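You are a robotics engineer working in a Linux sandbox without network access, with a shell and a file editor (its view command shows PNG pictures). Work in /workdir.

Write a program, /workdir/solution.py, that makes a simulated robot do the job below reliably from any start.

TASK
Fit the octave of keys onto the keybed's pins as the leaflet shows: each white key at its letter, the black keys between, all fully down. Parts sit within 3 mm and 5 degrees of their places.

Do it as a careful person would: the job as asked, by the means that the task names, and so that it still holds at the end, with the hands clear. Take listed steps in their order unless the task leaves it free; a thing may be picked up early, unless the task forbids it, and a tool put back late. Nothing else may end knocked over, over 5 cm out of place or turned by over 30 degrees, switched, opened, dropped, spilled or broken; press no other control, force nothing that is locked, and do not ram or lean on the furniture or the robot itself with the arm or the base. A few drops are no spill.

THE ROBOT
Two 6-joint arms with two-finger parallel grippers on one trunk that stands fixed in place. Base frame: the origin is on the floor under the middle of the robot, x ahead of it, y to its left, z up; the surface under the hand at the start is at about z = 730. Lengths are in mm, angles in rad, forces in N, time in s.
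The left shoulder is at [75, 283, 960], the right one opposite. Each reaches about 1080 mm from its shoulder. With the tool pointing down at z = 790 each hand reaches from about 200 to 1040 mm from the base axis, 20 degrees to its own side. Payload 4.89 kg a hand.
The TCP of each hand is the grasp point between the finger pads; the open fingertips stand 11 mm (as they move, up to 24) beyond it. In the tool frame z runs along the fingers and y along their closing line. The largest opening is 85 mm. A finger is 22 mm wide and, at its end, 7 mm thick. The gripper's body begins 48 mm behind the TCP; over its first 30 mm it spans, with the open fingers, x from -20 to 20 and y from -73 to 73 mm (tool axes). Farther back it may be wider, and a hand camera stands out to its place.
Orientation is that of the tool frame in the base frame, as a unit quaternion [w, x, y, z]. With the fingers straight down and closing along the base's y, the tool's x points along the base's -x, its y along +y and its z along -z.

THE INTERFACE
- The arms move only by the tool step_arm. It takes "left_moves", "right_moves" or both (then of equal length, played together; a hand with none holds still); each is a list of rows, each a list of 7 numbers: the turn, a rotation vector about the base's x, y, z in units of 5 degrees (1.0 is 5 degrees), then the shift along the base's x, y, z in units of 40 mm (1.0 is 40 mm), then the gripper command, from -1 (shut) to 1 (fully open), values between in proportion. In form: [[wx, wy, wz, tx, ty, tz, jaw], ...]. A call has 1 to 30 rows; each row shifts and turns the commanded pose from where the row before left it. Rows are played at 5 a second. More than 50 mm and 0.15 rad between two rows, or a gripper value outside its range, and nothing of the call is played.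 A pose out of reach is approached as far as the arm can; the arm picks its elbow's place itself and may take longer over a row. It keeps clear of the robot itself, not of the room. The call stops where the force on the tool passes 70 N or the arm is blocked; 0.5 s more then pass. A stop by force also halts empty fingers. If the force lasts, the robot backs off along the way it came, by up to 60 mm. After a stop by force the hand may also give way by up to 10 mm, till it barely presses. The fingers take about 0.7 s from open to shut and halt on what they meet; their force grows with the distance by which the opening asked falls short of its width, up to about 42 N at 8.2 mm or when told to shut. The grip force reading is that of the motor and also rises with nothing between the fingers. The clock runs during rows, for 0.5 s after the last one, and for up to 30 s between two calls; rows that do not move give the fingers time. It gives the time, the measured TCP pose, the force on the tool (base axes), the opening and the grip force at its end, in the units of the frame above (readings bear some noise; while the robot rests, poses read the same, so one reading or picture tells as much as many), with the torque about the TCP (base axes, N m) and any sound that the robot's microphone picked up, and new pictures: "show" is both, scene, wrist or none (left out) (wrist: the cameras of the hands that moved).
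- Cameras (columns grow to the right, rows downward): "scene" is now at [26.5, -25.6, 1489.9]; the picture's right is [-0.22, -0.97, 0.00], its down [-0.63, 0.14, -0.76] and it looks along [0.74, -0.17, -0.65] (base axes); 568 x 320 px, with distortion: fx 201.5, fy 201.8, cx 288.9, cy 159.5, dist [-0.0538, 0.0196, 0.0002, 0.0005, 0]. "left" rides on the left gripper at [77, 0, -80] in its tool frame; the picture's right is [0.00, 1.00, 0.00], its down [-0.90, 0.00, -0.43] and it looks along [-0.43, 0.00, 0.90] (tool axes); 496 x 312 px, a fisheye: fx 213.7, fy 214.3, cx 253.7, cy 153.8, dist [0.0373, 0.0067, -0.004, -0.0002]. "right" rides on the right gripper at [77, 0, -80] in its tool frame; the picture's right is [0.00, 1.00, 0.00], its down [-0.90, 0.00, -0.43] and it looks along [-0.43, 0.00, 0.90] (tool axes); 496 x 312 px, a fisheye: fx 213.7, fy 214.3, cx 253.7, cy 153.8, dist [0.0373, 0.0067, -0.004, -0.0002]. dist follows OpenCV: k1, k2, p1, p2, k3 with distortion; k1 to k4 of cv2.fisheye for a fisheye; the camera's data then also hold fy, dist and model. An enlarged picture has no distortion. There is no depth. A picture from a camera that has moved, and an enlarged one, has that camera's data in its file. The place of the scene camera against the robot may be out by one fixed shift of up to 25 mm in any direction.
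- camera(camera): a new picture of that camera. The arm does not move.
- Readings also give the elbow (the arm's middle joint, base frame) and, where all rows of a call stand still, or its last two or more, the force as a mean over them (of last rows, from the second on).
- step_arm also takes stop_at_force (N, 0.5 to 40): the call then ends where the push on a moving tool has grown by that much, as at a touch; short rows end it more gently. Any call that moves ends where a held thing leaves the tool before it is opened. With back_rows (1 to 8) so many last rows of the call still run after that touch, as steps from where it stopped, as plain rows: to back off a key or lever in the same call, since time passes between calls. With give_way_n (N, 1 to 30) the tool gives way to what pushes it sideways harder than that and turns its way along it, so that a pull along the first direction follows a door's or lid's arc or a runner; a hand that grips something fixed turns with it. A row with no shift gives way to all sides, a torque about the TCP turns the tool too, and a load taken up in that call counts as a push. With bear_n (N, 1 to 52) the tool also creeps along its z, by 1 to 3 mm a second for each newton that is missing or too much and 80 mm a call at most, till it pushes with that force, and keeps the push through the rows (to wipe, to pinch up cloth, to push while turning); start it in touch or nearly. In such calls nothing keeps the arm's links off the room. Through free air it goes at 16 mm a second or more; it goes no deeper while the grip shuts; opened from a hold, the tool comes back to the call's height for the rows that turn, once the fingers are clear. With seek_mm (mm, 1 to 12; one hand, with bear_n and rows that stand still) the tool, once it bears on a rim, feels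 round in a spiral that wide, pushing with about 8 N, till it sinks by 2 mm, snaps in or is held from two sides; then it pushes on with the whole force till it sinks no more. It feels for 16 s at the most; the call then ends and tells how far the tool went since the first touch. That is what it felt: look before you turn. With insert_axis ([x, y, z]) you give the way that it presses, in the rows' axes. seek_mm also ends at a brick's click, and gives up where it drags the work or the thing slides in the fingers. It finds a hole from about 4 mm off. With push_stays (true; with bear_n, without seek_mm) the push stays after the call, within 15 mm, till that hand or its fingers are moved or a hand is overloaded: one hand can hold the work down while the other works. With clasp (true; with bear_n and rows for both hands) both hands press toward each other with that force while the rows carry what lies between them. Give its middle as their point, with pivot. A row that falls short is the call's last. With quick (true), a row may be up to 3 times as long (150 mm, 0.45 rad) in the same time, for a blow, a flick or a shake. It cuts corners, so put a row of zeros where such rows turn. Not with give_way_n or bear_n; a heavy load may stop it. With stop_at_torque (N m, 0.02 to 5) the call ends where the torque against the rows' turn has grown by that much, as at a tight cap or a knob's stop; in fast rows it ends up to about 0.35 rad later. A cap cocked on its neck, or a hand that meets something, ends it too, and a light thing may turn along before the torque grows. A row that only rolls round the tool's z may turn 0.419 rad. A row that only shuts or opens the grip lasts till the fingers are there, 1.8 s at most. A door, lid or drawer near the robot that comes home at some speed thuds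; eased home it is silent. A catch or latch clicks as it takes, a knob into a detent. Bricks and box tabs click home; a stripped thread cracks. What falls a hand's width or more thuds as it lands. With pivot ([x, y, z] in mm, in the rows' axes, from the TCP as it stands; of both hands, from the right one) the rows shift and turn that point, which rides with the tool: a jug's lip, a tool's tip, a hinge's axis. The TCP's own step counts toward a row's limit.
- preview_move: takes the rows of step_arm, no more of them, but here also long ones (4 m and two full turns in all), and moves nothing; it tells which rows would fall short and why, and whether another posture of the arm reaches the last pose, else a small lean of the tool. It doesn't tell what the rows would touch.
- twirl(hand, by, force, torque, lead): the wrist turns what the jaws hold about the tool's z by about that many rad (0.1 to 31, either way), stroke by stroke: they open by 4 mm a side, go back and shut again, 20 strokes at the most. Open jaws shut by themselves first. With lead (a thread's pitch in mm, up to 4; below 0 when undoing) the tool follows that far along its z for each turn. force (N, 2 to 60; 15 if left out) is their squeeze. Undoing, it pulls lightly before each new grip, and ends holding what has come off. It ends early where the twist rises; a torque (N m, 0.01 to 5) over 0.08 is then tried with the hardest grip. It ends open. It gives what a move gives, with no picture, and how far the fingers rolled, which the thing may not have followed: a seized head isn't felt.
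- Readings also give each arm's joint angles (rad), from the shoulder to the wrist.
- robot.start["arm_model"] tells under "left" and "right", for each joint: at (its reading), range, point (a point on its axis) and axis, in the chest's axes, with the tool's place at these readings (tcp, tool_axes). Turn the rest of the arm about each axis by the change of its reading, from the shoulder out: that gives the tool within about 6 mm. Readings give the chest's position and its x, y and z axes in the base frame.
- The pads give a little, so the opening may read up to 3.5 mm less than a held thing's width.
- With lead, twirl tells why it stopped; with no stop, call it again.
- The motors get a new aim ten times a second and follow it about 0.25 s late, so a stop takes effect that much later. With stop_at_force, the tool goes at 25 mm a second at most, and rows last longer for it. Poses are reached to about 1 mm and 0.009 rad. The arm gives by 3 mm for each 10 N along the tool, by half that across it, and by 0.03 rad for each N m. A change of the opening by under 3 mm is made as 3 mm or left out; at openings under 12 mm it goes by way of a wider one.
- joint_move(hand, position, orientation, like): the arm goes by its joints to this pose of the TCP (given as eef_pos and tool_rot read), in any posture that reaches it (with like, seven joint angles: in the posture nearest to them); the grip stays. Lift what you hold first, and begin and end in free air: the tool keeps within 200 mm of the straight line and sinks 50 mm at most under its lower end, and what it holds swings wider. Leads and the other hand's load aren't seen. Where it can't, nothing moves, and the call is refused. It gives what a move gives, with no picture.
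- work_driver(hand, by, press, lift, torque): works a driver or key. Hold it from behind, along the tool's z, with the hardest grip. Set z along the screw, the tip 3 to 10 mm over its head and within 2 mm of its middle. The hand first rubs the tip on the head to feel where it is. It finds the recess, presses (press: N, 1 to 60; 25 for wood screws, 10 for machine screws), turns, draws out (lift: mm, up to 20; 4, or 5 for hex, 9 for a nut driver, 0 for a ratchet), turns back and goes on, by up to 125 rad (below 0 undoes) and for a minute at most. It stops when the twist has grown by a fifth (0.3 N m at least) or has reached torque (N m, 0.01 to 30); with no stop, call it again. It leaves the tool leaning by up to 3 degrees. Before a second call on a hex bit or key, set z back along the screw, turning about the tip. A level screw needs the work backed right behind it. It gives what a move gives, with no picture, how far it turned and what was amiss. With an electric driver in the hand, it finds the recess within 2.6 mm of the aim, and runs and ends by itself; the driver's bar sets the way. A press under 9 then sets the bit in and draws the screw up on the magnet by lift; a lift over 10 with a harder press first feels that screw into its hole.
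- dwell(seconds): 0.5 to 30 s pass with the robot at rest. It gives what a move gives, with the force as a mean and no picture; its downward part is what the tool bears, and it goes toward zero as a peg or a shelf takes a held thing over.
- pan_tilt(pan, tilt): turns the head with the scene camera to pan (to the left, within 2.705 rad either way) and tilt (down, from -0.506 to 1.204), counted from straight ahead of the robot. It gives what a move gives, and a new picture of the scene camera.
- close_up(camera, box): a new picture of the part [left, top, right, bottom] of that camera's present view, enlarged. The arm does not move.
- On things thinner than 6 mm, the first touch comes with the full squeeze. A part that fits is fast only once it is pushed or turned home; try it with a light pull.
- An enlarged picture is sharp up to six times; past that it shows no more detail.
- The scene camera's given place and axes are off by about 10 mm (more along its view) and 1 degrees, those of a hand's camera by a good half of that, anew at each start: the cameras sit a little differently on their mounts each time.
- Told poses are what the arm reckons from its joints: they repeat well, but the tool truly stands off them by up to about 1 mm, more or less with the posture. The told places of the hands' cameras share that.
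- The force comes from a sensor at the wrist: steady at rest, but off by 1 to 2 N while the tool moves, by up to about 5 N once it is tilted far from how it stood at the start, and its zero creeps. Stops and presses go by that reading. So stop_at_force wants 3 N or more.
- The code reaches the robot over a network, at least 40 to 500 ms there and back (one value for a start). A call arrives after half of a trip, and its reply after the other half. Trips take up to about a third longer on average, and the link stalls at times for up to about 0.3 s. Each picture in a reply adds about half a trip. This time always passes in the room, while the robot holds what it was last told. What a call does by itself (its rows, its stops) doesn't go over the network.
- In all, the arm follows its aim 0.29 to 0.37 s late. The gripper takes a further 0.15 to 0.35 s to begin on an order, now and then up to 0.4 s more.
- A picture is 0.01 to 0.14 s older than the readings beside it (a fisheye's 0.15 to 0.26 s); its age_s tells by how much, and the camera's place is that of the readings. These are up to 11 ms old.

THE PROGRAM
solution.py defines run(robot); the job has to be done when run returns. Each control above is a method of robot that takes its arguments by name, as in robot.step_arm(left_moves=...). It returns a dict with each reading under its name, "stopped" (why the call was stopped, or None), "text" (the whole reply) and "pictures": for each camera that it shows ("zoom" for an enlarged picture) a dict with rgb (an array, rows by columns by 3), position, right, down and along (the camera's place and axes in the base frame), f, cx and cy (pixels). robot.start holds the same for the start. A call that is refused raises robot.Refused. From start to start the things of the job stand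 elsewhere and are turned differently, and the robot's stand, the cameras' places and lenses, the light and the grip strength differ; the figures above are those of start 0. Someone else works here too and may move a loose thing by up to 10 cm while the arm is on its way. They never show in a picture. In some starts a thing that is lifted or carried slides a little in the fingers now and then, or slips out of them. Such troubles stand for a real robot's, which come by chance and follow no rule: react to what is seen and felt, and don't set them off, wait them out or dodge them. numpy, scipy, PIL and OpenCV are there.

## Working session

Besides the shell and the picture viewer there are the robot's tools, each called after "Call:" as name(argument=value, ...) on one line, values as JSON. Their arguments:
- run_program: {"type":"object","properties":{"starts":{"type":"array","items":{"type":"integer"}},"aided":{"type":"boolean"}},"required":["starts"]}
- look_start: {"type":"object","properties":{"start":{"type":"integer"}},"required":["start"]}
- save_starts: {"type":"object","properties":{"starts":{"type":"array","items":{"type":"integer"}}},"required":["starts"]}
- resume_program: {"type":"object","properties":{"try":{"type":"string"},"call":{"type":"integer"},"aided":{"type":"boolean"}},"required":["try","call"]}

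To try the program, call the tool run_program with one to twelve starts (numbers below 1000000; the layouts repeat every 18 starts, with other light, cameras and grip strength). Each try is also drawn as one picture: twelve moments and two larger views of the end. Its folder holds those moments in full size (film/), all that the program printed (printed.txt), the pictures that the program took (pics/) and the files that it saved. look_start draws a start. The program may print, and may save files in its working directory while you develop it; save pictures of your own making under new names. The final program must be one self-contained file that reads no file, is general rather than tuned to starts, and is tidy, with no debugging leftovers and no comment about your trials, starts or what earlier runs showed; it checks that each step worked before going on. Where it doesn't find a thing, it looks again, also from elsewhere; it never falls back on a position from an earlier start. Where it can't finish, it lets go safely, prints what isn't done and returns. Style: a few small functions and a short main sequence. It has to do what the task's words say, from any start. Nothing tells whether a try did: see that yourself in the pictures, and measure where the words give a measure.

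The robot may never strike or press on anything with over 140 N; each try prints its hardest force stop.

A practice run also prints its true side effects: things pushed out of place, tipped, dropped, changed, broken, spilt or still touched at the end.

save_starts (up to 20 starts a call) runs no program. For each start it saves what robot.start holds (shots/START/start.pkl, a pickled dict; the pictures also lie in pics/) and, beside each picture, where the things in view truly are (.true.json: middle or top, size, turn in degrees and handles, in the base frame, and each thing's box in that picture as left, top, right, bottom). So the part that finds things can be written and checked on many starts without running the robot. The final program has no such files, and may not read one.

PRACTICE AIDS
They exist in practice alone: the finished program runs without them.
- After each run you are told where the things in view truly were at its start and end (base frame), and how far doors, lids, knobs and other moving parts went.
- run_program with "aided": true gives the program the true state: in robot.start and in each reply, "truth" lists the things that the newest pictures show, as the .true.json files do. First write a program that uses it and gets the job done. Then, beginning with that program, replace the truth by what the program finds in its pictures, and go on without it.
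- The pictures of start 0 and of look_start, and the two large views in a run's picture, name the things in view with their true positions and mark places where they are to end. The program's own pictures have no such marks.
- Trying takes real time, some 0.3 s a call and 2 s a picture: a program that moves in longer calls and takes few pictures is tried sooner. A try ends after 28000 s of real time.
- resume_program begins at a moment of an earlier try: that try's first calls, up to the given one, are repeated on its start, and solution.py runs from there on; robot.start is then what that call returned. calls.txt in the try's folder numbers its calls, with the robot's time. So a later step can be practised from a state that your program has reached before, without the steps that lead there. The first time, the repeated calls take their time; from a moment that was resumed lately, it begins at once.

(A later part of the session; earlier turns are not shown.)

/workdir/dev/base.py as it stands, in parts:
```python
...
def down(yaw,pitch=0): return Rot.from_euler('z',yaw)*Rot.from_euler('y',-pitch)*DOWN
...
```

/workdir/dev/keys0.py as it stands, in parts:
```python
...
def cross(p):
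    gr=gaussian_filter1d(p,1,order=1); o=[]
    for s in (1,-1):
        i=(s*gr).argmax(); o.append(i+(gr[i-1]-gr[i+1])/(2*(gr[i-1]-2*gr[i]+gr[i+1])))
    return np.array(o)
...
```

Call:
run_program(starts=[0])

```text
start 0: the program ran to its end; ended at 199 s after 101 calls; force stops 0; side effects: none; picture: runs/007_start0/film.png
truly, at the start (base frame, mm): keybed middle [807.0, 118.0, 746.0], turned -106.0 degrees; low c piano key middle [722.0, -82.0, 740.0], turned -88.0 degrees; white d piano key middle [780.0, 382.0, 740.0], turned -90.0 degrees; white e piano key middle [783.0, 280.0, 740.0], turned -87.0 degrees; white f piano key middle [806.0, -196.0, 740.0], turned -86.0 degrees; white g piano key middle [826.0, 434.0, 740.0], turned -98.0 degrees; white a piano key middle [800.0, -138.0, 740.0], turned -97.0 degrees; white b piano key middle [763.0, -36.0, 740.0], turned -90.0 degrees; high c piano key middle [770.0, 330.0, 740.0], turned -84.0 degrees; black piano key middle [914.0, 359.0, 746.0], turned -84.0 degrees; black piano key middle [926.0, 320.0, 746.0], turned -92.0 degrees; black piano key middle [923.0, 270.0, 746.0], turned -87.0 degrees; black piano key middle [916.0, -44.0, 746.0], turned -91.0 degrees; black piano key middle [907.0, -87.0, 746.0], turned -82.0 degrees; green jack plug middle [654.0, -340.0, 737.0], turned -90.0 degrees; green jack plug middle [654.0, -380.0, 737.0], turned -90.0 degrees
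truly, at the end (base frame, mm): keybed middle [807.0, 118.0, 746.0], turned -106.0 degrees; low c piano key middle [722.0, -82.0, 740.0], turned -88.0 degrees; white d piano key middle [780.0, 382.0, 740.0], turned -90.0 degrees; white e piano key middle [783.0, 280.0, 740.0], turned -87.0 degrees; white f piano key middle [806.0, -196.0, 740.0], turned -86.0 degrees; white g piano key middle [826.0, 434.0, 740.0], turned -98.0 degrees; white a piano key middle [800.0, -138.0, 740.0], turned -97.0 degrees; white b piano key middle [763.0, -36.0, 740.0], turned -90.0 degrees; high c piano key middle [770.0, 330.0, 740.0], turned -84.0 degrees; black piano key middle [914.0, 359.0, 746.0], turned -84.0 degrees; black piano key middle [926.0, 320.0, 746.0], turned -92.0 degrees; black piano key middle [923.0, 270.0, 746.0], turned -87.0 degrees; black piano key middle [916.0, -44.0, 746.0], turned -91.0 degrees; black piano key middle [907.0, -87.0, 746.0], turned -82.0 degrees; keybed leaflet middle [1082.0, 75.0, 863.0], turned -90.0 degrees; green jack plug middle [654.0, -340.0, 737.0], turned -90.0 degrees
slow mean [ 0.35 -0.88  0.2  -0.02 -0.01  0.1 ] sd [0.24 0.2  0.3  0.13 0.14 0.14]
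[[ 0.26 -0.87  0.32  0.05  0.22  0.05]
 [ 0.41 -1.23  0.54  0.01 -0.11  0.18]
 [ 0.17 -0.51 -0.08 -0.06 -0.22  0.  ]
 [-0.09 -1.13  0.69  0.23 -0.04  0.39]
 [ 0.32 -0.88  0.31 -0.22  0.12  0.3 ]]
fast mean [ 0.26 -0.71  0.15 -0.   -0.03  0.02] sd [0.35 0.33 0.26 0.11 0.11 0.11]
[[-0.44 -0.57  0.02  0.11 -0.03 -0.18]
 [ 0.21 -1.23  0.54  0.01 -0.11  0.06]
 [ 0.27 -0.51  0.02 -0.03 -0.11  0.  ]
 [-0.09 -1.23  0.19  0.11 -0.02  0.28]
 [ 0.42 -0.88  0.21 -0.11  0.    0.07]]
diag mean [ 0.12 -0.72  0.31  0.05 -0.08  0.07] sd [0.41 0.38 0.37 0.15 0.13 0.14]
[[-0.14 -0.37  0.42  0.31 -0.19  0.16]
 [-0.39 -1.73 -0.06  0.    0.   -0.18]
 [-0.53 -0.61  0.12  0.    0.    0.11]
 [-0.19 -0.73  0.39  0.08 -0.24 -0.06]
 [ 0.22 -0.58  0.41 -0.11  0.12 -0.04]]
wait mean [ 0.07 -0.7   0.35  0.06 -0.08  0.07] sd [0.43 0.37 0.38 0.14 0.13 0.14]
[[-0.14 -0.37  0.52  0.31 -0.19  0.16]
 [-0.49 -1.73 -0.06  0.    0.   -0.18]
 [-0.63 -0.61  0.22  0.    0.    0.11]
 [-0.19 -0.63  0.39  0.08 -0.24 -0.06]
 [ 0.12 -0.58  0.31  0.    0.11 -0.04]]
then down mean [ 0.26 -0.71  0.13  0.06 -0.08  0.07] sd [0.34 0.1  0.3  0.14 0.13 0.14]
[[-0.04 -0.67 -0.48  0.31 -0.19  0.16]
 [ 0.51 -0.63  0.04  0.    0.   -0.18]
 [ 0.17 -0.71  0.42  0.    0.    0.11]
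 [ 0.01 -0.53  0.49  0.08 -0.24 -0.06]
 [-0.18 -0.78 -0.29  0.    0.11 -0.04]]
[[0.9, -0.9], [0.9, -1.1], [0.9, -1.4], [0.9, -1.6], [0.9, -0.7], [0.9, -1.0], [0.9, -1.3], [0.9, -1.5], [0.9, -1.8], [1.2, -1.0]]
[[0.9, -1.0], [0.7, -1.0], [0.4, -1.0], [0.2, -1.0], [0.8, -1.2], [0.6, -1.2], [0.3, -1.2], [0.1, -1.2], [-0.2, -1.2], [0.7, -1.5]]
```

```bash
cd /workdir
cat > dev/truth.py <<'EOF'
import json,numpy as np
def layout(s):
    seen={}
    for c in ['scene','left','right']:
        for t in json.load(open(f'/workdir/shots/{s%18}/pics/000_{c}.true.json'))['things']:
            if 'key' in t['name'] and 'size' in t and 'leaflet' not in t['name']:
                n={'keybed':'bed','low c piano key':'C','high c piano key':'c','black piano key':'#'}.get(t['name']) or t['name'][6].upper()
                seen[(n,tuple(t['centre']))]=(n,t['centre'][0],t['centre'][1],np.radians(t['yaw']+90))
    return list(seen.values())
EOF
cat > dev/reach.py <<'EOF'
import sys; sys.path.insert(0,'dev')
from truth import *; from base import *
def ok(s,p,R):
    z=R.apply([0,0,1]); w=p-242*z-[60,420*s,960]
    phi=np.arctan2(w[1],w[0])+s*np.arcsin(134/np.hypot(*w[:2])); n=np.array([-np.sin(phi),np.cos(phi),0])
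    a=np.cross(z,n); a/=np.linalg.norm(a); w=w-100*a; d=np.hypot(w[0]*n[1]-w[1]*n[0],w[2])
    return d<800 and abs(np.arccos(np.clip(-R.apply([1,0,0])@a,-1,1)))<2.93
def pose(x,y,h,z,flip,t,u=0):
    return np.array([x+u*np.cos(h),y+u*np.sin(h),z]),down(h+np.pi*flip,np.radians(t))
W=dict(zip('CDEFGABc',82.25-23.5*np.arange(8))); Bv=[73,44.6,2.6,-23.4,-49.4]
for s in range(18):
    T=layout(s); _,bx,by,bh=T[0]; out=[]
    def best(k,seat,black):
        x,y=bx+seat[0]*np.cos(bh)-seat[1]*np.sin(bh),by+seat[0]*np.sin(bh)+seat[1]*np.cos(bh); z=776 if black else 766
        c=[];pk=[];pl=[]
        for side in (1,-1):
            for f in (0,1):
                for t in range(-35,36,5):
                    a=all(ok(side,*pose(k[1],k[2],k[3],z+dz,f,t)) for dz in (0,60)); b=all(ok(side,*pose(x,y,bh,z+19+dz,f,t)) for dz in (0,45))
                    tag=(abs(t)+f*3,'%s%s%d'%('LR'[side<0],'f'*f,t))
                    if a and b: c.append(tag)
                    if a: pk.append(tag)
                    if b: pl.append(tag)
        d=min(c)[1] if c else '--'
        return d+('' if c and min(c)[0]<=23 else '[%s>%s]'%(min(pk)[1] if pk else None,min(pl)[1] if pl else None))
    for n in W: out.append(n+':'+best([k for k in T if k[0]==n][0],(7,W[n]),0))
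    for k,v in zip(sorted([k for k in T if k[0]=='#'],key=lambda k:-k[2]),Bv): out.append('#:'+best(k,(33.5,v),1))
    print(s,'%d'%np.degrees(bh),' '.join(out))
EOF
python3 dev/reach.py
```

```text
0 -16 C:L0 D:L0 E:L0 F:R15 G:L0 A:R0 B:L0 c:L0 #:L0 #:L0 #:L0 #:R10 #:R5
1 8 C:L0 D:L0 E:L0 F:R0 G:L0 A:L0 B:L0 c:L0 #:L0 #:L0 #:L0 #:R0 #:R0
2 9 C:L0 D:L0 E:L0 F:R10 G:L0 A:R5 B:L0 c:L5 #:L0 #:L0 #:L0 #:R10 #:R10
3 180 C:L0 D:L0 E:L0 F:R0 G:L0 A:R-5 B:Lf0 c:--[L0>Lf0] #:L0 #:L0 #:L0 #:Lf-25[R10>L0] #:--[R5>L0]
4 -4 C:L5 D:L0 E:R25[R0>L0] F:R20 G:L0 A:L5 B:L5 c:L10 #:L0 #:L5 #:L5 #:R20 #:R15
5 0 C:L5 D:L0 E:L0 F:R5 G:L0 A:R0 B:L0 c:L0 #:L0 #:L0 #:L0 #:R10 #:R5
6 88 C:L0 D:L0 E:L0 F:R0 G:L0 A:R0 B:L0 c:L0 #:L0 #:L0 #:L0 #:R0 #:R10
7 0 C:L5 D:L0 E:L0 F:R5 G:L0 A:R0 B:R0 c:L0 #:L15 #:L0 #:L0 #:--[R-20>L0] #:R0
8 5 C:L0 D:L0 E:L0 F:R0 G:L0 A:R0 B:L0 c:L0 #:L0 #:L0 #:L0 #:R10 #:R5
9 -4 C:L10 D:L0 E:L0 F:R5 G:L0 A:R0 B:L0 c:L0 #:L0 #:L0 #:L0 #:R5 #:R5
10 113 C:L0 D:L0 E:L0 F:R0 G:L0 A:R0 B:L0 c:L0 #:L0 #:L0 #:L0 #:R5 #:R15
11 260 C:L0 D:L0 E:L0 F:R0 G:L0 A:R0 B:L0 c:L0 #:L10 #:L0 #:L0 #:R0 #:R5
12 174 C:R0 D:Lf0 E:--[L0>Lf0] F:R-15 G:Lf0 A:Lf0 B:Lf0 c:--[L0>Lf0] #:Lf0 #:--[L0>Lf0] #:--[L0>Lf0] #:Lf-5 #:--[R20>Lf0]
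13 3 C:L0 D:L0 E:L0 F:R5 G:L0 A:R0 B:L0 c:L0 #:L0 #:L0 #:Lf0 #:R10 #:R10
14 99 C:L0 D:L0 E:L0 F:L0 G:L0 A:R0 B:L0 c:L0 #:L5 #:L0 #:L0 #:R10 #:R15
15 -2 C:L0 D:L0 E:L0 F:R5 G:L0 A:R0 B:L0 c:L0 #:L0 #:L0 #:L0 #:R10 #:R5
16 12 C:L0 D:L0 E:L0 F:R15 G:L0 A:R10 B:L10 c:R10 #:L0 #:L0 #:L5 #:R20 #:R15
17 -66 C:L0 D:L0 E:L0 F:L0 G:L0 A:R0 B:L0 c:L0 #:L10 #:L0 #:L5 #:R10 #:R10
```

```bash
cd /workdir
cat > dev/p1_geo.py <<'EOF'
"""Fit an octave of piano keys onto the keybed's pins, in the leaflet's order.

Lengths are in mm and poses are 4 x 4 matrices. The frames of the keybed and of a key have their
origin in the middle of the underside, x toward the back (the tails) and y toward the bass.
"""
from dataclasses import dataclass
from itertools import product

import cv2
import numpy as np
from scipy.ndimage import gaussian_filter1d, map_coordinates, maximum_filter
from scipy.optimize import least_squares
from scipy.spatial.transform import Rotation

TABLE = 730.0
FELT_TOP = 19.0       # above the table; a key that is fully down rests there
PIN_HEIGHT = 13.0     # above the felt
WHITE_HEIGHT = 20.0
CARRY = 65.0          # underside of a carried key above the table: clear of fitted black keys
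FINGERTIP = 24.0      # beyond the TCP, with the fingers nearly shut
DEG = np.pi / 180


# ---------------------------------------------------------------- poses and shapes

def pose(shift=(0, 0, 0), turn=(0, 0, 0)):
    matrix = np.eye(4)
    matrix[:3, :3], matrix[:3, 3] = Rotation.from_rotvec(turn).as_matrix(), shift
    return matrix


def flat(x, y, z, heading=0.0):
    return pose((x, y, z), (0, 0, heading))


def pointing_down(tilt=0.0):
    """Tool axes with the camera toward -x and the fingers leaning toward +x by tilt."""
    return pose(turn=(0, np.pi - tilt, 0))


def above(frame, height):
    return pose((0, 0, height)) @ frame


def carried(frame, points):
    return np.asarray(points) @ frame[:3, :3].T + frame[:3, 3]


def turn_of(frame):
    return Rotation.from_matrix(frame[:3, :3]).as_rotvec()


def heading_of(frame):
    return np.arctan2(-frame[0, 1], frame[1, 1])


def wrapped(angle):
    return (angle + np.pi) % (2 * np.pi) - np.pi


def box(xs, ys, zs):
    return np.array(list(product(xs, ys, zs)), float)


inverse = np.linalg.inv
FELTS = [box((x - 7.55, x + 7.55), (-99.55, 99.55), (FELT_TOP - 1.2, FELT_TOP)) for x in (-38, 5, 62)]
BOARD = box((21.5, 46.5), (-97, 97), (10,))
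PLATE = box((-89, 89), (-107.5, 107.5), (0,))


@dataclass(eq=False)
class Key:
    """A kind of key: its convex solids, the faces whose outline is measured, and where it is gripped."""
    name: str
    colour: str
    solids: list
    faces: list
    height: float
    grip_y: float
    grip_width: float
    grip_depth: float


def white_key(name, tail):
    spans = [((-70, -20), (-11.15, 11.15)), ((-21, 70), tail)]
    return Key(name, "white", [box(*span, (0, WHITE_HEIGHT)) for span in spans],
               [box(*span, (WHITE_HEIGHT,)) for span in spans],
               WHITE_HEIGHT, np.mean(tail), np.ptp(tail), 7.5)


WHITES = [white_key(*key) for key in (
    ("C", (-2.4, 11.15)), ("D", (-7.35, 7.35)), ("E", (-11.15, 2.4)), ("F", (-2.4, 11.15)),
    ("G", (-4.9, 7.35)), ("A", (-7.35, 4.9)), ("B", (-11.15, 2.4)), ("C (high)", (-11.15, 11.15)))]
BLACK_SOLID = np.vstack([box((-43.5, 43.5), (-5.6, 5.6), (0, 20)), box((-36.5, 43.5), (-4.6, 4.6), (31.5,))])
BLACK = Key("black", "black", [BLACK_SOLID], [BLACK_SOLID], 31.5, 0.0, 11.0, 10.0)

# The leaflet's order: the white keys from the bass up, then the two and the three black keys.
SEATS = [(key.name, key, pose((7, 82.25 - 23.5 * i, FELT_TOP))) for i, key in enumerate(WHITES)]
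SEATS += [(note + " sharp", BLACK, pose((33.5, y, FELT_TOP)))
          for note, y in zip("CDFGA", (72.95, 44.55, 2.55, -23.5, -49.55))]
EOF
cat > dev/p2_arm.py <<'EOF'


# ---------------------------------------------------------------- arms

class Setback(Exception):
    """A step did not work as meant and has to be begun again."""


class Arm:
    """One arm. It keeps track of its commanded pose (aim), since rows are steps from that."""

    def __init__(self, robot, side):
        self.robot, self.side = robot, side
        self.sign = 1 if side == "left" else -1
        self.base = np.array([60.0, 420.0 * self.sign, 960.0])
        self.mount = pose((77.2, 0, -80)) @ pose(turn=(0, 0, np.pi / 2)) @ pose(turn=(-25.5 * DEG, 0, 0))
        self.opening = 85.0
        self.read(robot.start)
        self.aim = self.tool

    def read(self, reply):
        w, x, y, z = reply[self.side + "_tool_rot"]
        self.tool = pose(reply[self.side + "_eef_pos"], Rotation.from_quat((x, y, z, w)).as_rotvec())
        self.gap = reply[self.side + "_finger_gap"]

    def posture(self, tool):
        """The arm's heading, the span from shoulder to wrist and the last joint's angle at a pose."""
        wrist = carried(tool, (0, 0, -242)) - self.base
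        heading = np.arctan2(wrist[1], wrist[0]) + self.sign * np.arcsin(134 / np.hypot(*wrist[:2]))
        across = np.array([-np.sin(heading), np.cos(heading), 0])
        link = np.cross(tool[:3, 2], across)
        link /= np.linalg.norm(link)
        roll = np.arctan2(link @ tool[:3, 1], -link @ tool[:3, 0])
        return heading, np.linalg.norm(np.cross(wrist - 100 * link, across)), -roll

    def reaches(self, tool, spare=1.0):
        _, span, roll = self.posture(tool)
        return span < 812 - 12 * spare and abs(roll) < 3.03 - 0.08 * spare

    def pulled_in(self, tool):
        """The pose, drawn level toward the shoulder as far as it takes to reach it."""
        inward = (self.base - tool[:3, 3]) * (1, 1, 0)
        while self.posture(tool)[1] > 812:
            tool = pose(inward / np.linalg.norm(inward)) @ tool
        return tool

    def path(self, start, goal, step):
        """Poses along a straight line, turning the way round that the last joint allows."""
        turns = [self.posture(tool)[0] + self.posture(tool)[2] for tool in (start, goal)]
        swing = turns[1] - turns[0]
        rest = turn_of(pose(turn=(0, 0, -swing)) @ goal @ inverse(start))
        shift = goal[:3, 3] - start[:3, 3]
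        count = int(max(np.linalg.norm(shift) / step, (abs(swing) + np.linalg.norm(rest)) / 0.13)) + 1
        for part in np.arange(1, count + 1) / count:
            tool = pose(turn=(0, 0, swing * part)) @ pose(turn=rest * part) @ start
            tool[:3, 3] = start[:3, 3] + shift * part
            yield self.pulled_in(tool)

    def move(self, *goals, opening=None, step=35.0, still=2, touch=None):
        """Go through the poses and come to rest. With touch (N), tells whether a touch ended it."""
        self.opening = self.opening if opening is None else opening
        aims = [self.aim]
        for goal in goals:
            aims += self.path(aims[-1], goal, step)
        aims += [aims[-1]] * still
        rows = [[*turn_of(b @ inverse(a)) / (5 * DEG), *(b - a)[:3, 3] / 40, self.opening / 42.5 - 1]
                for a, b in zip(aims, aims[1:])]
        options = {"stop_at_force": touch} if touch else {}
        for first in range(0, len(rows), 30):
            reply = self.robot.step_arm(**{self.side + "_moves": np.array(rows[first:first + 30]).tolist()}, **options)
            self.read(reply)
            meant = aims[min(first + 30, len(rows))]
            if reply["stopped"] or np.linalg.norm((self.tool - meant)[:3, 3]) > 6:
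                self.aim = self.tool
                if touch and "force" in str(reply["stopped"]):
                    return True
                raise Setback(reply["stopped"] or "the arm fell short")
        self.aim = pose(meant[:3, 3] + 0.3 * (self.tool - meant)[:3, 3],
                        turn_of(pose(turn=0.3 * turn_of(self.tool @ inverse(meant))) @ meant))
        return False

    def travel(self, goal, **options):
        """Go to a pose at a height that clears the work, rising first if need be."""
        rise = TABLE + CARRY + FINGERTIP - self.aim[2, 3]
        self.move(*([above(self.aim, rise)] if rise > 1 else []), goal, **options)

    def park(self):
        home = flat(520, 430 * self.sign, TABLE + 230) @ pointing_down()
        if np.linalg.norm((self.aim - home)[:3, 3]) > 20:
            self.travel(home, still=0)

    def fingers(self):
        """Convex solids round the two fingers and the gripper's body, in the base frame."""
        half, tip = self.gap / 2, FINGERTIP - 13 * (self.gap / 85) ** 3
        solids = [np.vstack([box((-12, 12), (side * half, side * (half + 9)), (tip - 38, tip + 1)),
                             box((-20, 20), (side * min(half, 20), side * 73), (-48,))]) for side in (-1, 1)]
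        return [carried(self.tool, solid) for solid in solids + [box((-20, 20), (-73, 73), (-48, -70))]]
EOF
cat > dev/collect_tail.py <<'EOF'

import pickle
LOG=[]
def snap(arm,bx,name):
    pic=arm.robot.close_up(camera=arm.side,box=bx)['pictures']['zoom']
    LOG.append(dict(name=name,side=arm.side,tool=arm.tool.copy(),gap=arm.gap,pic=pic))
def run(robot):
    L,R=Arm(robot,'left'),Arm(robot,'right')
    t=[t for t in robot.start['truth'] if t['name']=='keybed'][0]; bx,by=t['centre'][:2]
    R.park()
    L.travel(flat(720,100,1000)@pointing_down()); snap(L,[100,0,400,300],'first')
    for A in (L,R):
        hd=np.arctan2(by-A.base[1],bx-A.base[0])
        for yaw,tilt,dist in [(-75,0,210),(0,0,280),(75,0,210),(0,20,200)]:
            T=flat(bx,by,749,hd*.5+yaw*DEG)@pointing_down(tilt*DEG)
            cam=T@A.mount; T[:3,3]+=T[:3,3]-carried(cam,(0,-.17*dist,dist))
            A.travel(A.pulled_in(T)); snap(A,[110,0,390,280],'cal')
        for dy,xs in ((80,(840,680)),(240,(680,840)),(400,(840,680))):
            for x in xs:
                A.travel(A.pulled_in(flat(x,by+A.sign*dy,950)@pointing_down())); snap(A,[130,0,380,250],'survey')
        A.park()
    pickle.dump(LOG,open('log.pkl','wb'))
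EOF
cat dev/p1_geo.py dev/p2_arm.py dev/collect_tail.py > solution.py
python3 - <<'EOF'
import sys,pickle; sys.path.insert(0,'/workdir')
from solution import *
class Rb: start=pickle.load(open('/workdir/shots/0/start.pkl','rb'))
L,R=Arm(Rb,'left'),Arm(Rb,'right')
print(L.posture(L.tool),R.posture(R.tool)); print((L.tool@L.mount).round(3))
print(L.posture(flat(815.6,146.4,875.5,74*DEG)@pointing_down()), 'expect -0.178, q7 1.464')
print(L.posture(flat(807.7,118.5,825.6,74*DEG)@pointing_down(40*DEG)), 'expect -0.408, q7 1.733')
print(L.posture(flat(807.7,118.5,825.6,-106*DEG)@pointing_down(40*DEG)), 'expect -0.021, q7 -1.902')
EOF
```

```text
(np.float64(0.10970197134389265), np.float64(499.7788134459123), np.float64(-0.10970197134389265)) (np.float64(0.14429676071234615), np.float64(622.4013230831117), np.float64(-0.14429676071234615))
[[-0.0000e+00  9.0300e-01  4.3100e-01  4.4320e+02]
 [ 1.0000e+00  0.0000e+00  0.0000e+00  3.3590e+02]
 [-0.0000e+00  4.3100e-01 -9.0300e-01  1.1563e+03]
 [ 0.0000e+00  0.0000e+00  0.0000e+00  1.0000e+00]]
(np.float64(-0.1798799655158723), np.float64(710.047060884356), np.float64(1.4714236119916762)) expect -0.178, q7 1.464
(np.float64(-0.4084246656392455), np.float64(729.1789386973886), np.float64(1.7387648338699557)) expect -0.408, q7 1.733
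(np.float64(-0.022684402006469317), np.float64(699.7075972766887), np.float64(-1.900750797859874)) expect -0.021, q7 -1.902
```

Call:
run_program(starts=[19,20,21,22,24,25,26,29,30,31,34,35], aided=true)

```text
start 19: the program ran to its end; ended at 71 s after 45 calls; force stops 0; side effects: none; picture: runs/008_start19/film.png
truly, at the start (base frame, mm): keybed middle [788.0, 69.0, 746.0], turned -82.0 degrees; low c piano key middle [756.0, -131.0, 740.0], turned -95.0 degrees; white d piano key middle [742.0, 324.0, 740.0], turned -91.0 degrees; white e piano key middle [786.0, 223.0, 740.0], turned -87.0 degrees; white f piano key middle [790.0, -289.0, 740.0], turned -70.0 degrees; white g piano key middle [826.0, 379.0, 740.0], turned -104.0 degrees; white a piano key middle [674.0, -200.0, 740.0], turned -91.0 degrees; white b piano key middle [763.0, -86.0, 740.0], turned -90.0 degrees; high c piano key middle [785.0, 272.0, 740.0], turned -94.0 degrees; black piano key middle [957.0, 349.0, 746.0], turned -102.0 degrees; black piano key middle [933.0, 285.0, 746.0], turned -97.0 degrees; black piano key middle [930.0, 215.0, 746.0], turned -97.0 degrees; black piano key middle [862.0, -173.0, 746.0], turned -90.0 degrees; black piano key middle [907.0, -127.0, 746.0], turned -97.0 degrees; envelope module middle [758.0, 475.0, 753.0], turned -89.0 degrees; red knob middle [873.0, 445.0, 738.0], turned 90.0 degrees
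truly, at the end (base frame, mm): keybed middle [788.0, 69.0, 746.0], turned -82.0 degrees; low c piano key middle [756.0, -131.0, 740.0], turned -95.0 degrees; white d piano key middle [742.0, 324.0, 740.0], turned -91.0 degrees; white e piano key middle [786.0, 223.0, 740.0], turned -87.0 degrees; white f piano key middle [790.0, -289.0, 740.0], turned -70.0 degrees; white g piano key middle [826.0, 379.0, 740.0], turned -104.0 degrees; white a piano key middle [674.0, -200.0, 740.0], turned -91.0 degrees; white b piano key middle [763.0, -86.0, 740.0], turned -90.0 degrees; high c piano key middle [785.0, 272.0, 740.0], turned -94.0 degrees; black piano key middle [957.0, 349.0, 746.0], turned -102.0 degrees; black piano key middle [933.0, 285.0, 746.0], turned -97.0 degrees; black piano key middle [930.0, 215.0, 746.0], turned -97.0 degrees; black piano key middle [862.0, -173.0, 746.0], turned -90.0 degrees; black piano key middle [907.0, -127.0, 746.0], turned -97.0 degrees; green patchbay lead middle [532.0, -410.0, 733.0]; red patchbay lead middle [524.0, -490.0, 733.0]

start 20: the program ran to its end; ended at 74 s after 45 calls; force stops 0; side effects: none; picture: runs/008_start20/film.png
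truly, at the start (base frame, mm): keybed middle [840.0, 63.0, 746.0], turned -81.0 degrees; low c piano key middle [649.0, -33.0, 740.0], turned -87.0 degrees; white d piano key middle [769.0, 328.0, 740.0], turned -91.0 degrees; white e piano key middle [675.0, 224.0, 740.0], turned -102.0 degrees; white f piano key middle [841.0, -284.0, 740.0], turned -85.0 degrees; white g piano key middle [704.0, 382.0, 740.0], turned -100.0 degrees; white a piano key middle [785.0, -190.0, 740.0], turned -98.0 degrees; white b piano key middle [714.0, -85.0, 740.0], turned -91.0 degrees; high c piano key middle [732.0, 284.0, 740.0], turned -92.0 degrees; black piano key middle [810.0, 238.0, 746.0], turned -85.0 degrees; black piano key middle [924.0, 270.0, 746.0], turned -95.0 degrees; black piano key middle [921.0, 226.0, 746.0], turned -86.0 degrees; black piano key middle [893.0, -116.0, 746.0], turned -92.0 degrees; black piano key middle [929.0, -184.0, 746.0], turned -95.0 degrees; green jack plug middle [654.0, -390.0, 737.0], turned -90.0 degrees; envelope module middle [758.0, 475.0, 753.0], turned -89.0 degrees
truly, at the end (base frame, mm): keybed middle [840.0, 63.0, 746.0], turned -81.0 degrees; low c piano key middle [649.0, -33.0, 740.0], turned -87.0 degrees; white d piano key middle [769.0, 328.0, 740.0], turned -91.0 degrees; white e piano key middle [675.0, 224.0, 740.0], turned -102.0 degrees; white f piano key middle [841.0, -284.0, 740.0], turned -85.0 degrees; white g piano key middle [704.0, 382.0, 740.0], turned -100.0 degrees; white a piano key middle [785.0, -190.0, 740.0], turned -98.0 degrees; white b piano key middle [714.0, -85.0, 740.0], turned -91.0 degrees; high c piano key middle [732.0, 284.0, 740.0], turned -92.0 degrees; black piano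 key middle [810.0, 238.0, 746.0], turned -85.0 degrees; black piano key middle [924.0, 270.0, 746.0], turned -95.0 degrees; black piano key middle [921.0, 226.0, 746.0], turned -86.0 degrees; black piano key middle [893.0, -116.0, 746.0], turned -92.0 degrees; black piano key middle [929.0, -184.0, 746.0], turned -95.0 degrees; green patchbay lead middle [532.0, -410.0, 733.0]; red patchbay lead middle [524.0, -490.0, 733.0]

start 21: the program ran to its end; ended at 66 s after 45 calls; force stops 0; side effects: none; picture: runs/008_start21/film.png
truly, at the start (base frame, mm): keybed middle [791.0, 83.0, 746.0], turned 90.0 degrees; low c piano key middle [727.0, -147.0, 740.0], turned -91.0 degrees; white d piano key middle [727.0, 328.0, 740.0], turned -84.0 degrees; white e piano key middle [773.0, 223.0, 740.0], turned -93.0 degrees; white f piano key middle [725.0, -279.0, 740.0], turned -76.0 degrees; white g piano key middle [765.0, 398.0, 740.0], turned -94.0 degrees; white a piano key middle [808.0, -194.0, 740.0], turned -94.0 degrees; white b piano key middle [766.0, -95.0, 740.0], turned -99.0 degrees; high c piano key middle [767.0, 277.0, 740.0], turned -85.0 degrees; black piano key middle [932.0, 343.0, 746.0], turned -77.0 degrees; black piano key middle [929.0, 278.0, 746.0], turned -77.0 degrees; black piano key middle [927.0, 226.0, 746.0], turned -105.0 degrees; black piano key middle [919.0, -57.0, 746.0], turned -97.0 degrees; black piano key middle [921.0, -111.0, 746.0], turned -69.0 degrees; envelope module middle [758.0, 475.0, 753.0], turned -89.0 degrees; oscillator module middle [758.0, 560.0, 753.0], turned -93.0 degrees
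truly, at the end (base frame, mm): keybed middle [791.0, 83.0, 746.0], turned 90.0 degrees; low c piano key middle [727.0, -147.0, 740.0], turned -91.0 degrees; white d piano key middle [727.0, 328.0, 740.0], turned -84.0 degrees; white e piano key middle [773.0, 223.0, 740.0], turned -93.0 degrees; white f piano key middle [725.0, -279.0, 740.0], turned -76.0 degrees; white g piano key middle [765.0, 398.0, 740.0], turned -94.0 degrees; white a piano key middle [808.0, -194.0, 740.0], turned -94.0 degrees; white b piano key middle [766.0, -95.0, 740.0], turned -99.0 degrees; high c piano key middle [767.0, 277.0, 740.0], turned -85.0 degrees; black piano key middle [932.0, 343.0, 746.0], turned -77.0 degrees; black piano key middle [929.0, 278.0, 746.0], turned -77.0 degrees; black piano key middle [927.0, 226.0, 746.0], turned -105.0 degrees; black piano key middle [919.0, -57.0, 746.0], turned -97.0 degrees; black piano key middle [921.0, -111.0, 746.0], turned -69.0 degrees; green patchbay lead middle [532.0, -410.0, 733.0]; red patchbay lead middle [524.0, -490.0, 733.0]

start 22: the program ran to its end; ended at 78 s after 45 calls; force stops 0; side effects: none; picture: runs/008_start22/film.png
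truly, at the start (base frame, mm): keybed middle [873.0, 66.0, 746.0], turned -94.0 degrees; low c piano key middle [787.0, -136.0, 740.0], turned -92.0 degrees; white d piano key middle [785.0, 321.0, 740.0], turned -91.0 degrees; white e piano key middle [654.0, 162.0, 740.0], turned 68.0 degrees; white f piano key middle [772.0, -285.0, 740.0], turned -63.0 degrees; white g piano key middle [703.0, 414.0, 740.0], turned -91.0 degrees; white a piano key middle [733.0, -197.0, 740.0], turned -93.0 degrees; white b piano key middle [669.0, -26.0, 740.0], turned -99.0 degrees; high c piano key middle [772.0, 277.0, 740.0], turned -89.0 degrees; black piano key middle [936.0, 371.0, 746.0], turned -126.0 degrees; black piano key middle [934.0, 286.0, 746.0], turned -90.0 degrees; black piano key middle [896.0, 233.0, 746.0], turned -92.0 degrees; black piano key middle [900.0, -81.0, 746.0], turned -94.0 degrees; black piano key middle [941.0, -176.0, 746.0], turned -84.0 degrees; green jack plug middle [654.0, -390.0, 737.0], turned -90.0 degrees; green patchbay lead middle [532.0, -410.0, 733.0]
truly, at the end (base frame, mm): keybed middle [873.0, 66.0, 746.0], turned -94.0 degrees; low c piano key middle [787.0, -136.0, 740.0], turned -92.0 degrees; white d piano key middle [785.0, 321.0, 740.0], turned -91.0 degrees; white e piano key middle [654.0, 162.0, 740.0], turned 68.0 degrees; white f piano key middle [772.0, -285.0, 740.0], turned -63.0 degrees; white g piano key middle [703.0, 414.0, 740.0], turned -91.0 degrees; white a piano key middle [733.0, -197.0, 740.0], turned -93.0 degrees; white b piano key middle [669.0, -26.0, 740.0], turned -99.0 degrees; high c piano key middle [772.0, 277.0, 740.0], turned -89.0 degrees; black piano key middle [936.0, 371.0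, 746.0], turned -126.0 degrees; black piano key middle [934.0, 286.0, 746.0], turned -90.0 degrees; black piano key middle [896.0, 233.0, 746.0], turned -92.0 degrees; black piano key middle [900.0, -81.0, 746.0], turned -94.0 degrees; black piano key middle [941.0, -176.0, 746.0], turned -84.0 degrees; green patchbay lead middle [532.0, -410.0, 733.0]; red patchbay lead middle [524.0, -490.0, 733.0]

start 24: the program ran to its end; ended at 73 s after 45 calls; force stops 0; side effects: none; picture: runs/008_start24/film.png
truly, at the start (base frame, mm): keybed middle [787.0, 30.0, 746.0], turned -2.0 degrees; low c piano key middle [763.0, -138.0, 740.0], turned -92.0 degrees; white d piano key middle [729.0, 331.0, 740.0], turned -80.0 degrees; white e piano key middle [743.0, 181.0, 740.0], turned -101.0 degrees; white f piano key middle [869.0, -275.0, 740.0], turned -87.0 degrees; white g piano key middle [832.0, 393.0, 740.0], turned -97.0 degrees; white a piano key middle [748.0, -192.0, 740.0], turned -99.0 degrees; white b piano key middle [765.0, -94.0, 740.0], turned 90.0 degrees; high c piano key middle [754.0, 278.0, 740.0], turned -89.0 degrees; black piano key middle [949.0, 335.0, 746.0], turned -66.0 degrees; black piano key middle [890.0, 166.0, 746.0], turned -70.0 degrees; black piano key middle [896.0, 265.0, 746.0], turned -72.0 degrees; black piano key middle [904.0, -109.0, 746.0], turned -85.0 degrees; black piano key middle [923.0, -192.0, 746.0], turned -83.0 degrees; green jack plug middle [654.0, -390.0, 737.0], turned -90.0 degrees; green patchbay lead middle [532.0, -410.0, 733.0]
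truly, at the end (base frame, mm): keybed middle [787.0, 30.0, 746.0], turned -2.0 degrees; low c piano key middle [763.0, -138.0, 740.0], turned -92.0 degrees; white d piano key middle [729.0, 331.0, 740.0], turned -80.0 degrees; white e piano key middle [743.0, 181.0, 740.0], turned -101.0 degrees; white f piano key middle [869.0, -275.0, 740.0], turned -87.0 degrees; white g piano key middle [832.0, 393.0, 740.0], turned -97.0 degrees; white a piano key middle [748.0, -192.0, 740.0], turned -99.0 degrees; white b piano key middle [765.0, -94.0, 740.0], turned 90.0 degrees; high c piano key middle [754.0, 278.0, 740.0], turned -89.0 degrees; black piano key middle [949.0, 335.0, 746.0], turned -66.0 degrees; black piano key middle [890.0, 166.0, 746.0], turned -70.0 degrees; black piano key middle [896.0, 265.0, 746.0], turned -72.0 degrees; black piano key middle [904.0, -109.0, 746.0], turned -85.0 degrees; black piano key middle [923.0, -192.0, 746.0], turned -83.0 degrees; green patchbay lead middle [532.0, -410.0, 733.0]; red patchbay lead middle [524.0, -490.0, 733.0]

start 25: the program ran to its end; ended at 67 s after 45 calls; force stops 0; side effects: none; picture: runs/008_start25/film.png
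truly, at the start (base frame, mm): keybed middle [796.0, 84.0, 746.0], turned -90.0 degrees; low c piano key middle [767.0, -145.0, 740.0], turned -81.0 degrees; white d piano key middle [737.0, 324.0, 740.0], turned -94.0 degrees; white e piano key middle [775.0, 226.0, 740.0], turned -88.0 degrees; white f piano key middle [764.0, -292.0, 740.0], turned -76.0 degrees; white g piano key middle [756.0, 406.0, 740.0], turned -87.0 degrees; white a piano key middle [764.0, -200.0, 740.0], turned -89.0 degrees; white b piano key middle [813.0, -86.0, 740.0], turned -96.0 degrees; high c piano key middle [792.0, 275.0, 740.0], turned -87.0 degrees; black piano key middle [1005.0, 309.0, 746.0], turned -82.0 degrees; black piano key middle [923.0, 275.0, 746.0], turned -89.0 degrees; black piano key middle [912.0, 232.0, 746.0], turned -91.0 degrees; black piano key middle [928.0, -35.0, 746.0], turned 165.0 degrees; black piano key middle [908.0, -178.0, 746.0], turned -62.0 degrees; envelope module middle [758.0, 475.0, 753.0], turned -89.0 degrees; green jack plug middle [654.0, -390.0, 737.0], turned -90.0 degrees
truly, at the end (base frame, mm): keybed middle [796.0, 84.0, 746.0], turned -90.0 degrees; low c piano key middle [767.0, -145.0, 740.0], turned -81.0 degrees; white d piano key middle [737.0, 324.0, 740.0], turned -94.0 degrees; white e piano key middle [775.0, 226.0, 740.0], turned -88.0 degrees; white f piano key middle [764.0, -292.0, 740.0], turned -76.0 degrees; white g piano key middle [756.0, 406.0, 740.0], turned -87.0 degrees; white a piano key middle [764.0, -200.0, 740.0], turned -89.0 degrees; white b piano key middle [813.0, -86.0, 740.0], turned -96.0 degrees; high c piano key middle [792.0, 275.0, 740.0], turned -87.0 degrees; black piano key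 middle [1005.0, 309.0, 746.0], turned -82.0 degrees; black piano key middle [923.0, 275.0, 746.0], turned -89.0 degrees; black piano key middle [912.0, 232.0, 746.0], turned -91.0 degrees; black piano key middle [928.0, -35.0, 746.0], turned 165.0 degrees; black piano key middle [908.0, -178.0, 746.0], turned -62.0 degrees; green patchbay lead middle [532.0, -410.0, 733.0]; red patchbay lead middle [524.0, -490.0, 733.0]

start 26: the program ran to its end; ended at 69 s after 45 calls; force stops 0; side effects: none; picture: runs/008_start26/film.png
truly, at the start (base frame, mm): keybed middle [780.0, 66.0, 746.0], turned -85.0 degrees; low c piano key middle [763.0, -138.0, 740.0], turned -92.0 degrees; white d piano key middle [793.0, 337.0, 740.0], turned -95.0 degrees; white e piano key middle [812.0, 225.0, 740.0], turned -85.0 degrees; white f piano key middle [834.0, -285.0, 740.0], turned -91.0 degrees; white g piano key middle [747.0, 398.0, 740.0], turned -97.0 degrees; white a piano key middle [810.0, -189.0, 740.0], turned -98.0 degrees; white b piano key middle [738.0, -85.0, 740.0], turned -94.0 degrees; high c piano key middle [770.0, 285.0, 740.0], turned -92.0 degrees; black piano key middle [950.0, 337.0, 746.0], turned -88.0 degrees; black piano key middle [931.0, 284.0, 746.0], turned -87.0 degrees; black piano key middle [936.0, 215.0, 746.0], turned 43.0 degrees; black piano key middle [932.0, -104.0, 746.0], turned -77.0 degrees; black piano key middle [951.0, -185.0, 746.0], turned -99.0 degrees; envelope module middle [758.0, 475.0, 753.0], turned -89.0 degrees; oscillator module middle [758.0, 560.0, 753.0], turned -93.0 degrees
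truly, at the end (base frame, mm): keybed middle [780.0, 66.0, 746.0], turned -85.0 degrees; low c piano key middle [763.0, -138.0, 740.0], turned -92.0 degrees; white d piano key middle [793.0, 337.0, 740.0], turned -95.0 degrees; white e piano key middle [812.0, 225.0, 740.0], turned -85.0 degrees; white f piano key middle [834.0, -285.0, 740.0], turned -91.0 degrees; white g piano key middle [747.0, 398.0, 740.0], turned -97.0 degrees; white a piano key middle [810.0, -189.0, 740.0], turned -98.0 degrees; white b piano key middle [738.0, -85.0, 740.0], turned -94.0 degrees; high c piano key middle [770.0, 285.0, 740.0], turned -92.0 degrees; black piano key middle [950.0, 337.0, 746.0], turned -88.0 degrees; black piano key middle [931.0, 284.0, 746.0], turned -87.0 degrees; black piano key middle [936.0, 215.0, 746.0], turned 43.0 degrees; black piano key middle [932.0, -104.0, 746.0], turned -77.0 degrees; black piano key middle [951.0, -185.0, 746.0], turned -99.0 degrees; green patchbay lead middle [532.0, -410.0, 733.0]; red patchbay lead middle [524.0, -490.0, 733.0]

start 29: the program ran to its end; ended at 68 s after 45 calls; force stops 0; side effects: none; picture: runs/008_start29/film.png
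truly, at the start (base frame, mm): keybed middle [786.0, 90.0, 746.0], turned 170.0 degrees; low c piano key middle [763.0, -138.0, 740.0], turned -92.0 degrees; white d piano key middle [743.0, 340.0, 740.0], turned -89.0 degrees; white e piano key middle [761.0, 232.0, 740.0], turned -88.0 degrees; white f piano key middle [736.0, -267.0, 740.0], turned 75.0 degrees; white g piano key middle [666.0, 398.0, 740.0], turned -97.0 degrees; white a piano key middle [750.0, -180.0, 740.0], turned -90.0 degrees; white b piano key middle [748.0, -69.0, 740.0], turned 79.0 degrees; high c piano key middle [719.0, 289.0, 740.0], turned -91.0 degrees; black piano key middle [982.0, 346.0, 746.0], turned -113.0 degrees; black piano key middle [897.0, 291.0, 746.0], turned -75.0 degrees; black piano key middle [919.0, 233.0, 746.0], turned -97.0 degrees; black piano key middle [883.0, -64.0, 746.0], turned -112.0 degrees; black piano key middle [925.0, -128.0, 746.0], turned -113.0 degrees; green patchbay lead middle [532.0, -410.0, 733.0]; green jack plug middle [654.0, -390.0, 737.0], turned -90.0 degrees
truly, at the end (base frame, mm): keybed middle [786.0, 90.0, 746.0], turned 170.0 degrees; low c piano key middle [763.0, -138.0, 740.0], turned -92.0 degrees; white d piano key middle [743.0, 340.0, 740.0], turned -89.0 degrees; white e piano key middle [761.0, 232.0, 740.0], turned -88.0 degrees; white f piano key middle [736.0, -267.0, 740.0], turned 75.0 degrees; white g piano key middle [666.0, 398.0, 740.0], turned -97.0 degrees; white a piano key middle [750.0, -180.0, 740.0], turned -90.0 degrees; white b piano key middle [748.0, -69.0, 740.0], turned 79.0 degrees; high c piano key middle [719.0, 289.0, 740.0], turned -91.0 degrees; black piano key middle [982.0, 346.0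, 746.0], turned -113.0 degrees; black piano key middle [897.0, 291.0, 746.0], turned -75.0 degrees; black piano key middle [919.0, 233.0, 746.0], turned -97.0 degrees; black piano key middle [883.0, -64.0, 746.0], turned -112.0 degrees; black piano key middle [925.0, -128.0, 746.0], turned -113.0 degrees; green patchbay lead middle [532.0, -410.0, 733.0]; red patchbay lead middle [524.0, -490.0, 733.0]

start 30: the program ran to its end; ended at 73 s after 45 calls; force stops 0; side effects: none; picture: runs/008_start30/film.png
truly, at the start (base frame, mm): keybed middle [813.0, 173.0, 746.0], turned 84.0 degrees; low c piano key middle [743.0, -52.0, 740.0], turned -91.0 degrees; white d piano key middle [744.0, 420.0, 740.0], turned -91.0 degrees; white e piano key middle [753.0, 327.0, 740.0], turned -95.0 degrees; white f piano key middle [859.0, -172.0, 740.0], turned -116.0 degrees; white g piano key middle [835.0, 504.0, 740.0], turned -91.0 degrees; white a piano key middle [794.0, -96.0, 740.0], turned -87.0 degrees; white b piano key middle [748.0, 10.0, 740.0], turned -92.0 degrees; high c piano key middle [775.0, 376.0, 740.0], turned -92.0 degrees; black piano key middle [887.0, 440.0, 746.0], turned -109.0 degrees; black piano key middle [906.0, 377.0, 746.0], turned -87.0 degrees; black piano key middle [894.0, 318.0, 746.0], turned -96.0 degrees; black piano key middle [882.0, 15.0, 746.0], turned -84.0 degrees; black piano key middle [968.0, -65.0, 746.0], turned -76.0 degrees; green jack plug middle [654.0, -290.0, 737.0], turned -90.0 degrees; green jack plug middle [654.0, -330.0, 737.0], turned -90.0 degrees
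truly, at the end (base frame, mm): keybed middle [813.0, 173.0, 746.0], turned 84.0 degrees; low c piano key middle [743.0, -52.0, 740.0], turned -91.0 degrees; white d piano key middle [744.0, 420.0, 740.0], turned -91.0 degrees; white e piano key middle [753.0, 327.0, 740.0], turned -95.0 degrees; white f piano key middle [859.0, -172.0, 740.0], turned -116.0 degrees; white g piano key middle [835.0, 504.0, 740.0], turned -91.0 degrees; white a piano key middle [794.0, -96.0, 740.0], turned -87.0 degrees; white b piano key middle [748.0, 10.0, 740.0], turned -92.0 degrees; high c piano key middle [775.0, 376.0, 740.0], turned -92.0 degrees; black piano key middle [887.0, 440.0, 746.0], turned -109.0 degrees; black piano key middle [906.0, 377.0, 746.0], turned -87.0 degrees; black piano key middle [894.0, 318.0, 746.0], turned -96.0 degrees; black piano key middle [882.0, 15.0, 746.0], turned -84.0 degrees; black piano key middle [968.0, -65.0, 746.0], turned -76.0 degrees; red patchbay lead middle [524.0, -390.0, 733.0]; white patchbay lead middle [532.0, -470.0, 733.0]

start 31: the program ran to its end; ended at 72 s after 45 calls; force stops 0; side effects: none; picture: runs/008_start31/film.png
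truly, at the start (base frame, mm): keybed middle [819.0, 77.0, 746.0], turned -87.0 degrees; low c piano key middle [750.0, -130.0, 740.0], turned -94.0 degrees; white d piano key middle [759.0, 330.0, 740.0], turned -84.0 degrees; white e piano key middle [775.0, 226.0, 740.0], turned -88.0 degrees; white f piano key middle [813.0, -258.0, 740.0], turned -100.0 degrees; white g piano key middle [871.0, 381.0, 740.0], turned -90.0 degrees; white a piano key middle [730.0, -186.0, 740.0], turned -86.0 degrees; white b piano key middle [742.0, -78.0, 740.0], turned -93.0 degrees; high c piano key middle [724.0, 282.0, 740.0], turned -89.0 degrees; black piano key middle [895.0, 320.0, 746.0], turned -92.0 degrees; black piano key middle [917.0, 279.0, 746.0], turned -90.0 degrees; black piano key middle [911.0, 249.0, 746.0], turned 86.0 degrees; black piano key middle [874.0, -89.0, 746.0], turned -93.0 degrees; black piano key middle [961.0, -162.0, 746.0], turned -88.0 degrees; envelope module middle [758.0, 475.0, 753.0], turned -89.0 degrees; green patchbay lead middle [532.0, -410.0, 733.0]
truly, at the end (base frame, mm): keybed middle [819.0, 77.0, 746.0], turned -87.0 degrees; low c piano key middle [750.0, -130.0, 740.0], turned -94.0 degrees; white d piano key middle [759.0, 330.0, 740.0], turned -84.0 degrees; white e piano key middle [775.0, 226.0, 740.0], turned -88.0 degrees; white f piano key middle [813.0, -258.0, 740.0], turned -100.0 degrees; white g piano key middle [871.0, 381.0, 740.0], turned -90.0 degrees; white a piano key middle [730.0, -186.0, 740.0], turned -86.0 degrees; white b piano key middle [742.0, -78.0, 740.0], turned -93.0 degrees; high c piano key middle [724.0, 282.0, 740.0], turned -89.0 degrees; black piano key middle [895.0,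 320.0, 746.0], turned -92.0 degrees; black piano key middle [917.0, 279.0, 746.0], turned -90.0 degrees; black piano key middle [911.0, 249.0, 746.0], turned 86.0 degrees; black piano key middle [874.0, -89.0, 746.0], turned -93.0 degrees; black piano key middle [961.0, -162.0, 746.0], turned -88.0 degrees; green patchbay lead middle [532.0, -410.0, 733.0]; red patchbay lead middle [524.0, -490.0, 733.0]

start 34: the program ran to its end; ended at 72 s after 45 calls; force stops 0; side effects: none; picture: runs/008_start34/film.png
truly, at the start (base frame, mm): keybed middle [867.0, 69.0, 746.0], turned -78.0 degrees; low c piano key middle [730.0, -158.0, 740.0], turned -91.0 degrees; white d piano key middle [635.0, 322.0, 740.0], turned -90.0 degrees; white e piano key middle [667.0, 134.0, 740.0], turned -71.0 degrees; white f piano key middle [891.0, -248.0, 740.0], turned -82.0 degrees; white g piano key middle [649.0, 387.0, 740.0], turned -71.0 degrees; white a piano key middle [904.0, -200.0, 740.0], turned -89.0 degrees; white b piano key middle [737.0, -110.0, 740.0], turned -84.0 degrees; high c piano key middle [663.0, 272.0, 740.0], turned -91.0 degrees; black piano key middle [897.0, 365.0, 746.0], turned -73.0 degrees; black piano key middle [911.0, 277.0, 746.0], turned -75.0 degrees; black piano key middle [850.0, 226.0, 746.0], turned -77.0 degrees; black piano key middle [901.0, -93.0, 746.0], turned -93.0 degrees; black piano key middle [916.0, -136.0, 746.0], turned -78.0 degrees; envelope module middle [758.0, 475.0, 753.0], turned -89.0 degrees; green jack plug middle [654.0, -390.0, 737.0], turned -90.0 degrees
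truly, at the end (base frame, mm): keybed middle [867.0, 69.0, 746.0], turned -78.0 degrees; low c piano key middle [730.0, -158.0, 740.0], turned -91.0 degrees; white d piano key middle [635.0, 322.0, 740.0], turned -90.0 degrees; white e piano key middle [667.0, 134.0, 740.0], turned -71.0 degrees; white f piano key middle [891.0, -248.0, 740.0], turned -82.0 degrees; white g piano key middle [649.0, 387.0, 740.0], turned -71.0 degrees; white a piano key middle [904.0, -200.0, 740.0], turned -89.0 degrees; white b piano key middle [737.0, -110.0, 740.0], turned -84.0 degrees; high c piano key middle [663.0, 272.0, 740.0], turned -91.0 degrees; black piano key middle [897.0, 365.0, 746.0], turned -73.0 degrees; black piano key middle [911.0, 277.0, 746.0], turned -75.0 degrees; black piano key middle [850.0, 226.0, 746.0], turned -77.0 degrees; black piano key middle [901.0, -93.0, 746.0], turned -93.0 degrees; black piano key middle [916.0, -136.0, 746.0], turned -78.0 degrees; green patchbay lead middle [532.0, -410.0, 733.0]; red patchbay lead middle [524.0, -490.0, 733.0]

start 35: the program ran to its end; ended at 78 s after 45 calls; force stops 0; side effects: none; picture: runs/008_start35/film.png
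truly, at the start (base frame, mm): keybed middle [759.0, 165.0, 746.0], turned -156.0 degrees; low c piano key middle [730.0, -37.0, 740.0], turned -94.0 degrees; white d piano key middle [785.0, 430.0, 740.0], turned -90.0 degrees; white e piano key middle [757.0, 322.0, 740.0], turned -88.0 degrees; white f piano key middle [706.0, -164.0, 740.0], turned -113.0 degrees; white g piano key middle [834.0, 486.0, 740.0], turned -93.0 degrees; white a piano key middle [840.0, -82.0, 740.0], turned -89.0 degrees; white b piano key middle [763.0, 14.0, 740.0], turned -90.0 degrees; high c piano key middle [769.0, 378.0, 740.0], turned -88.0 degrees; black piano key middle [985.0, 443.0, 746.0], turned -115.0 degrees; black piano key middle [950.0, 386.0, 746.0], turned -87.0 degrees; black piano key middle [969.0, 327.0, 746.0], turned -88.0 degrees; black piano key middle [899.0, 3.0, 746.0], turned -67.0 degrees; black piano key middle [910.0, -47.0, 746.0], turned -89.0 degrees; green patchbay lead middle [532.0, -310.0, 733.0]; green jack plug middle [654.0, -290.0, 737.0], turned -90.0 degrees
truly, at the end (base frame, mm): keybed middle [759.0, 165.0, 746.0], turned -156.0 degrees; low c piano key middle [730.0, -37.0, 740.0], turned -94.0 degrees; white d piano key middle [785.0, 430.0, 740.0], turned -90.0 degrees; white e piano key middle [757.0, 322.0, 740.0], turned -88.0 degrees; white f piano key middle [706.0, -164.0, 740.0], turned -113.0 degrees; white g piano key middle [834.0, 486.0, 740.0], turned -93.0 degrees; white a piano key middle [840.0, -82.0, 740.0], turned -89.0 degrees; white b piano key middle [763.0, 14.0, 740.0], turned -90.0 degrees; high c piano key middle [769.0, 378.0, 740.0], turned -88.0 degrees; black piano key middle [985.0, 443.0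, 746.0], turned -115.0 degrees; black piano key middle [950.0, 386.0, 746.0], turned -87.0 degrees; black piano key middle [969.0, 327.0, 746.0], turned -88.0 degrees; black piano key middle [899.0, 3.0, 746.0], turned -67.0 degrees; black piano key middle [910.0, -47.0, 746.0], turned -89.0 degrees; red patchbay lead middle [524.0, -390.0, 733.0]; white patchbay lead middle [532.0, -470.0, 733.0]
```

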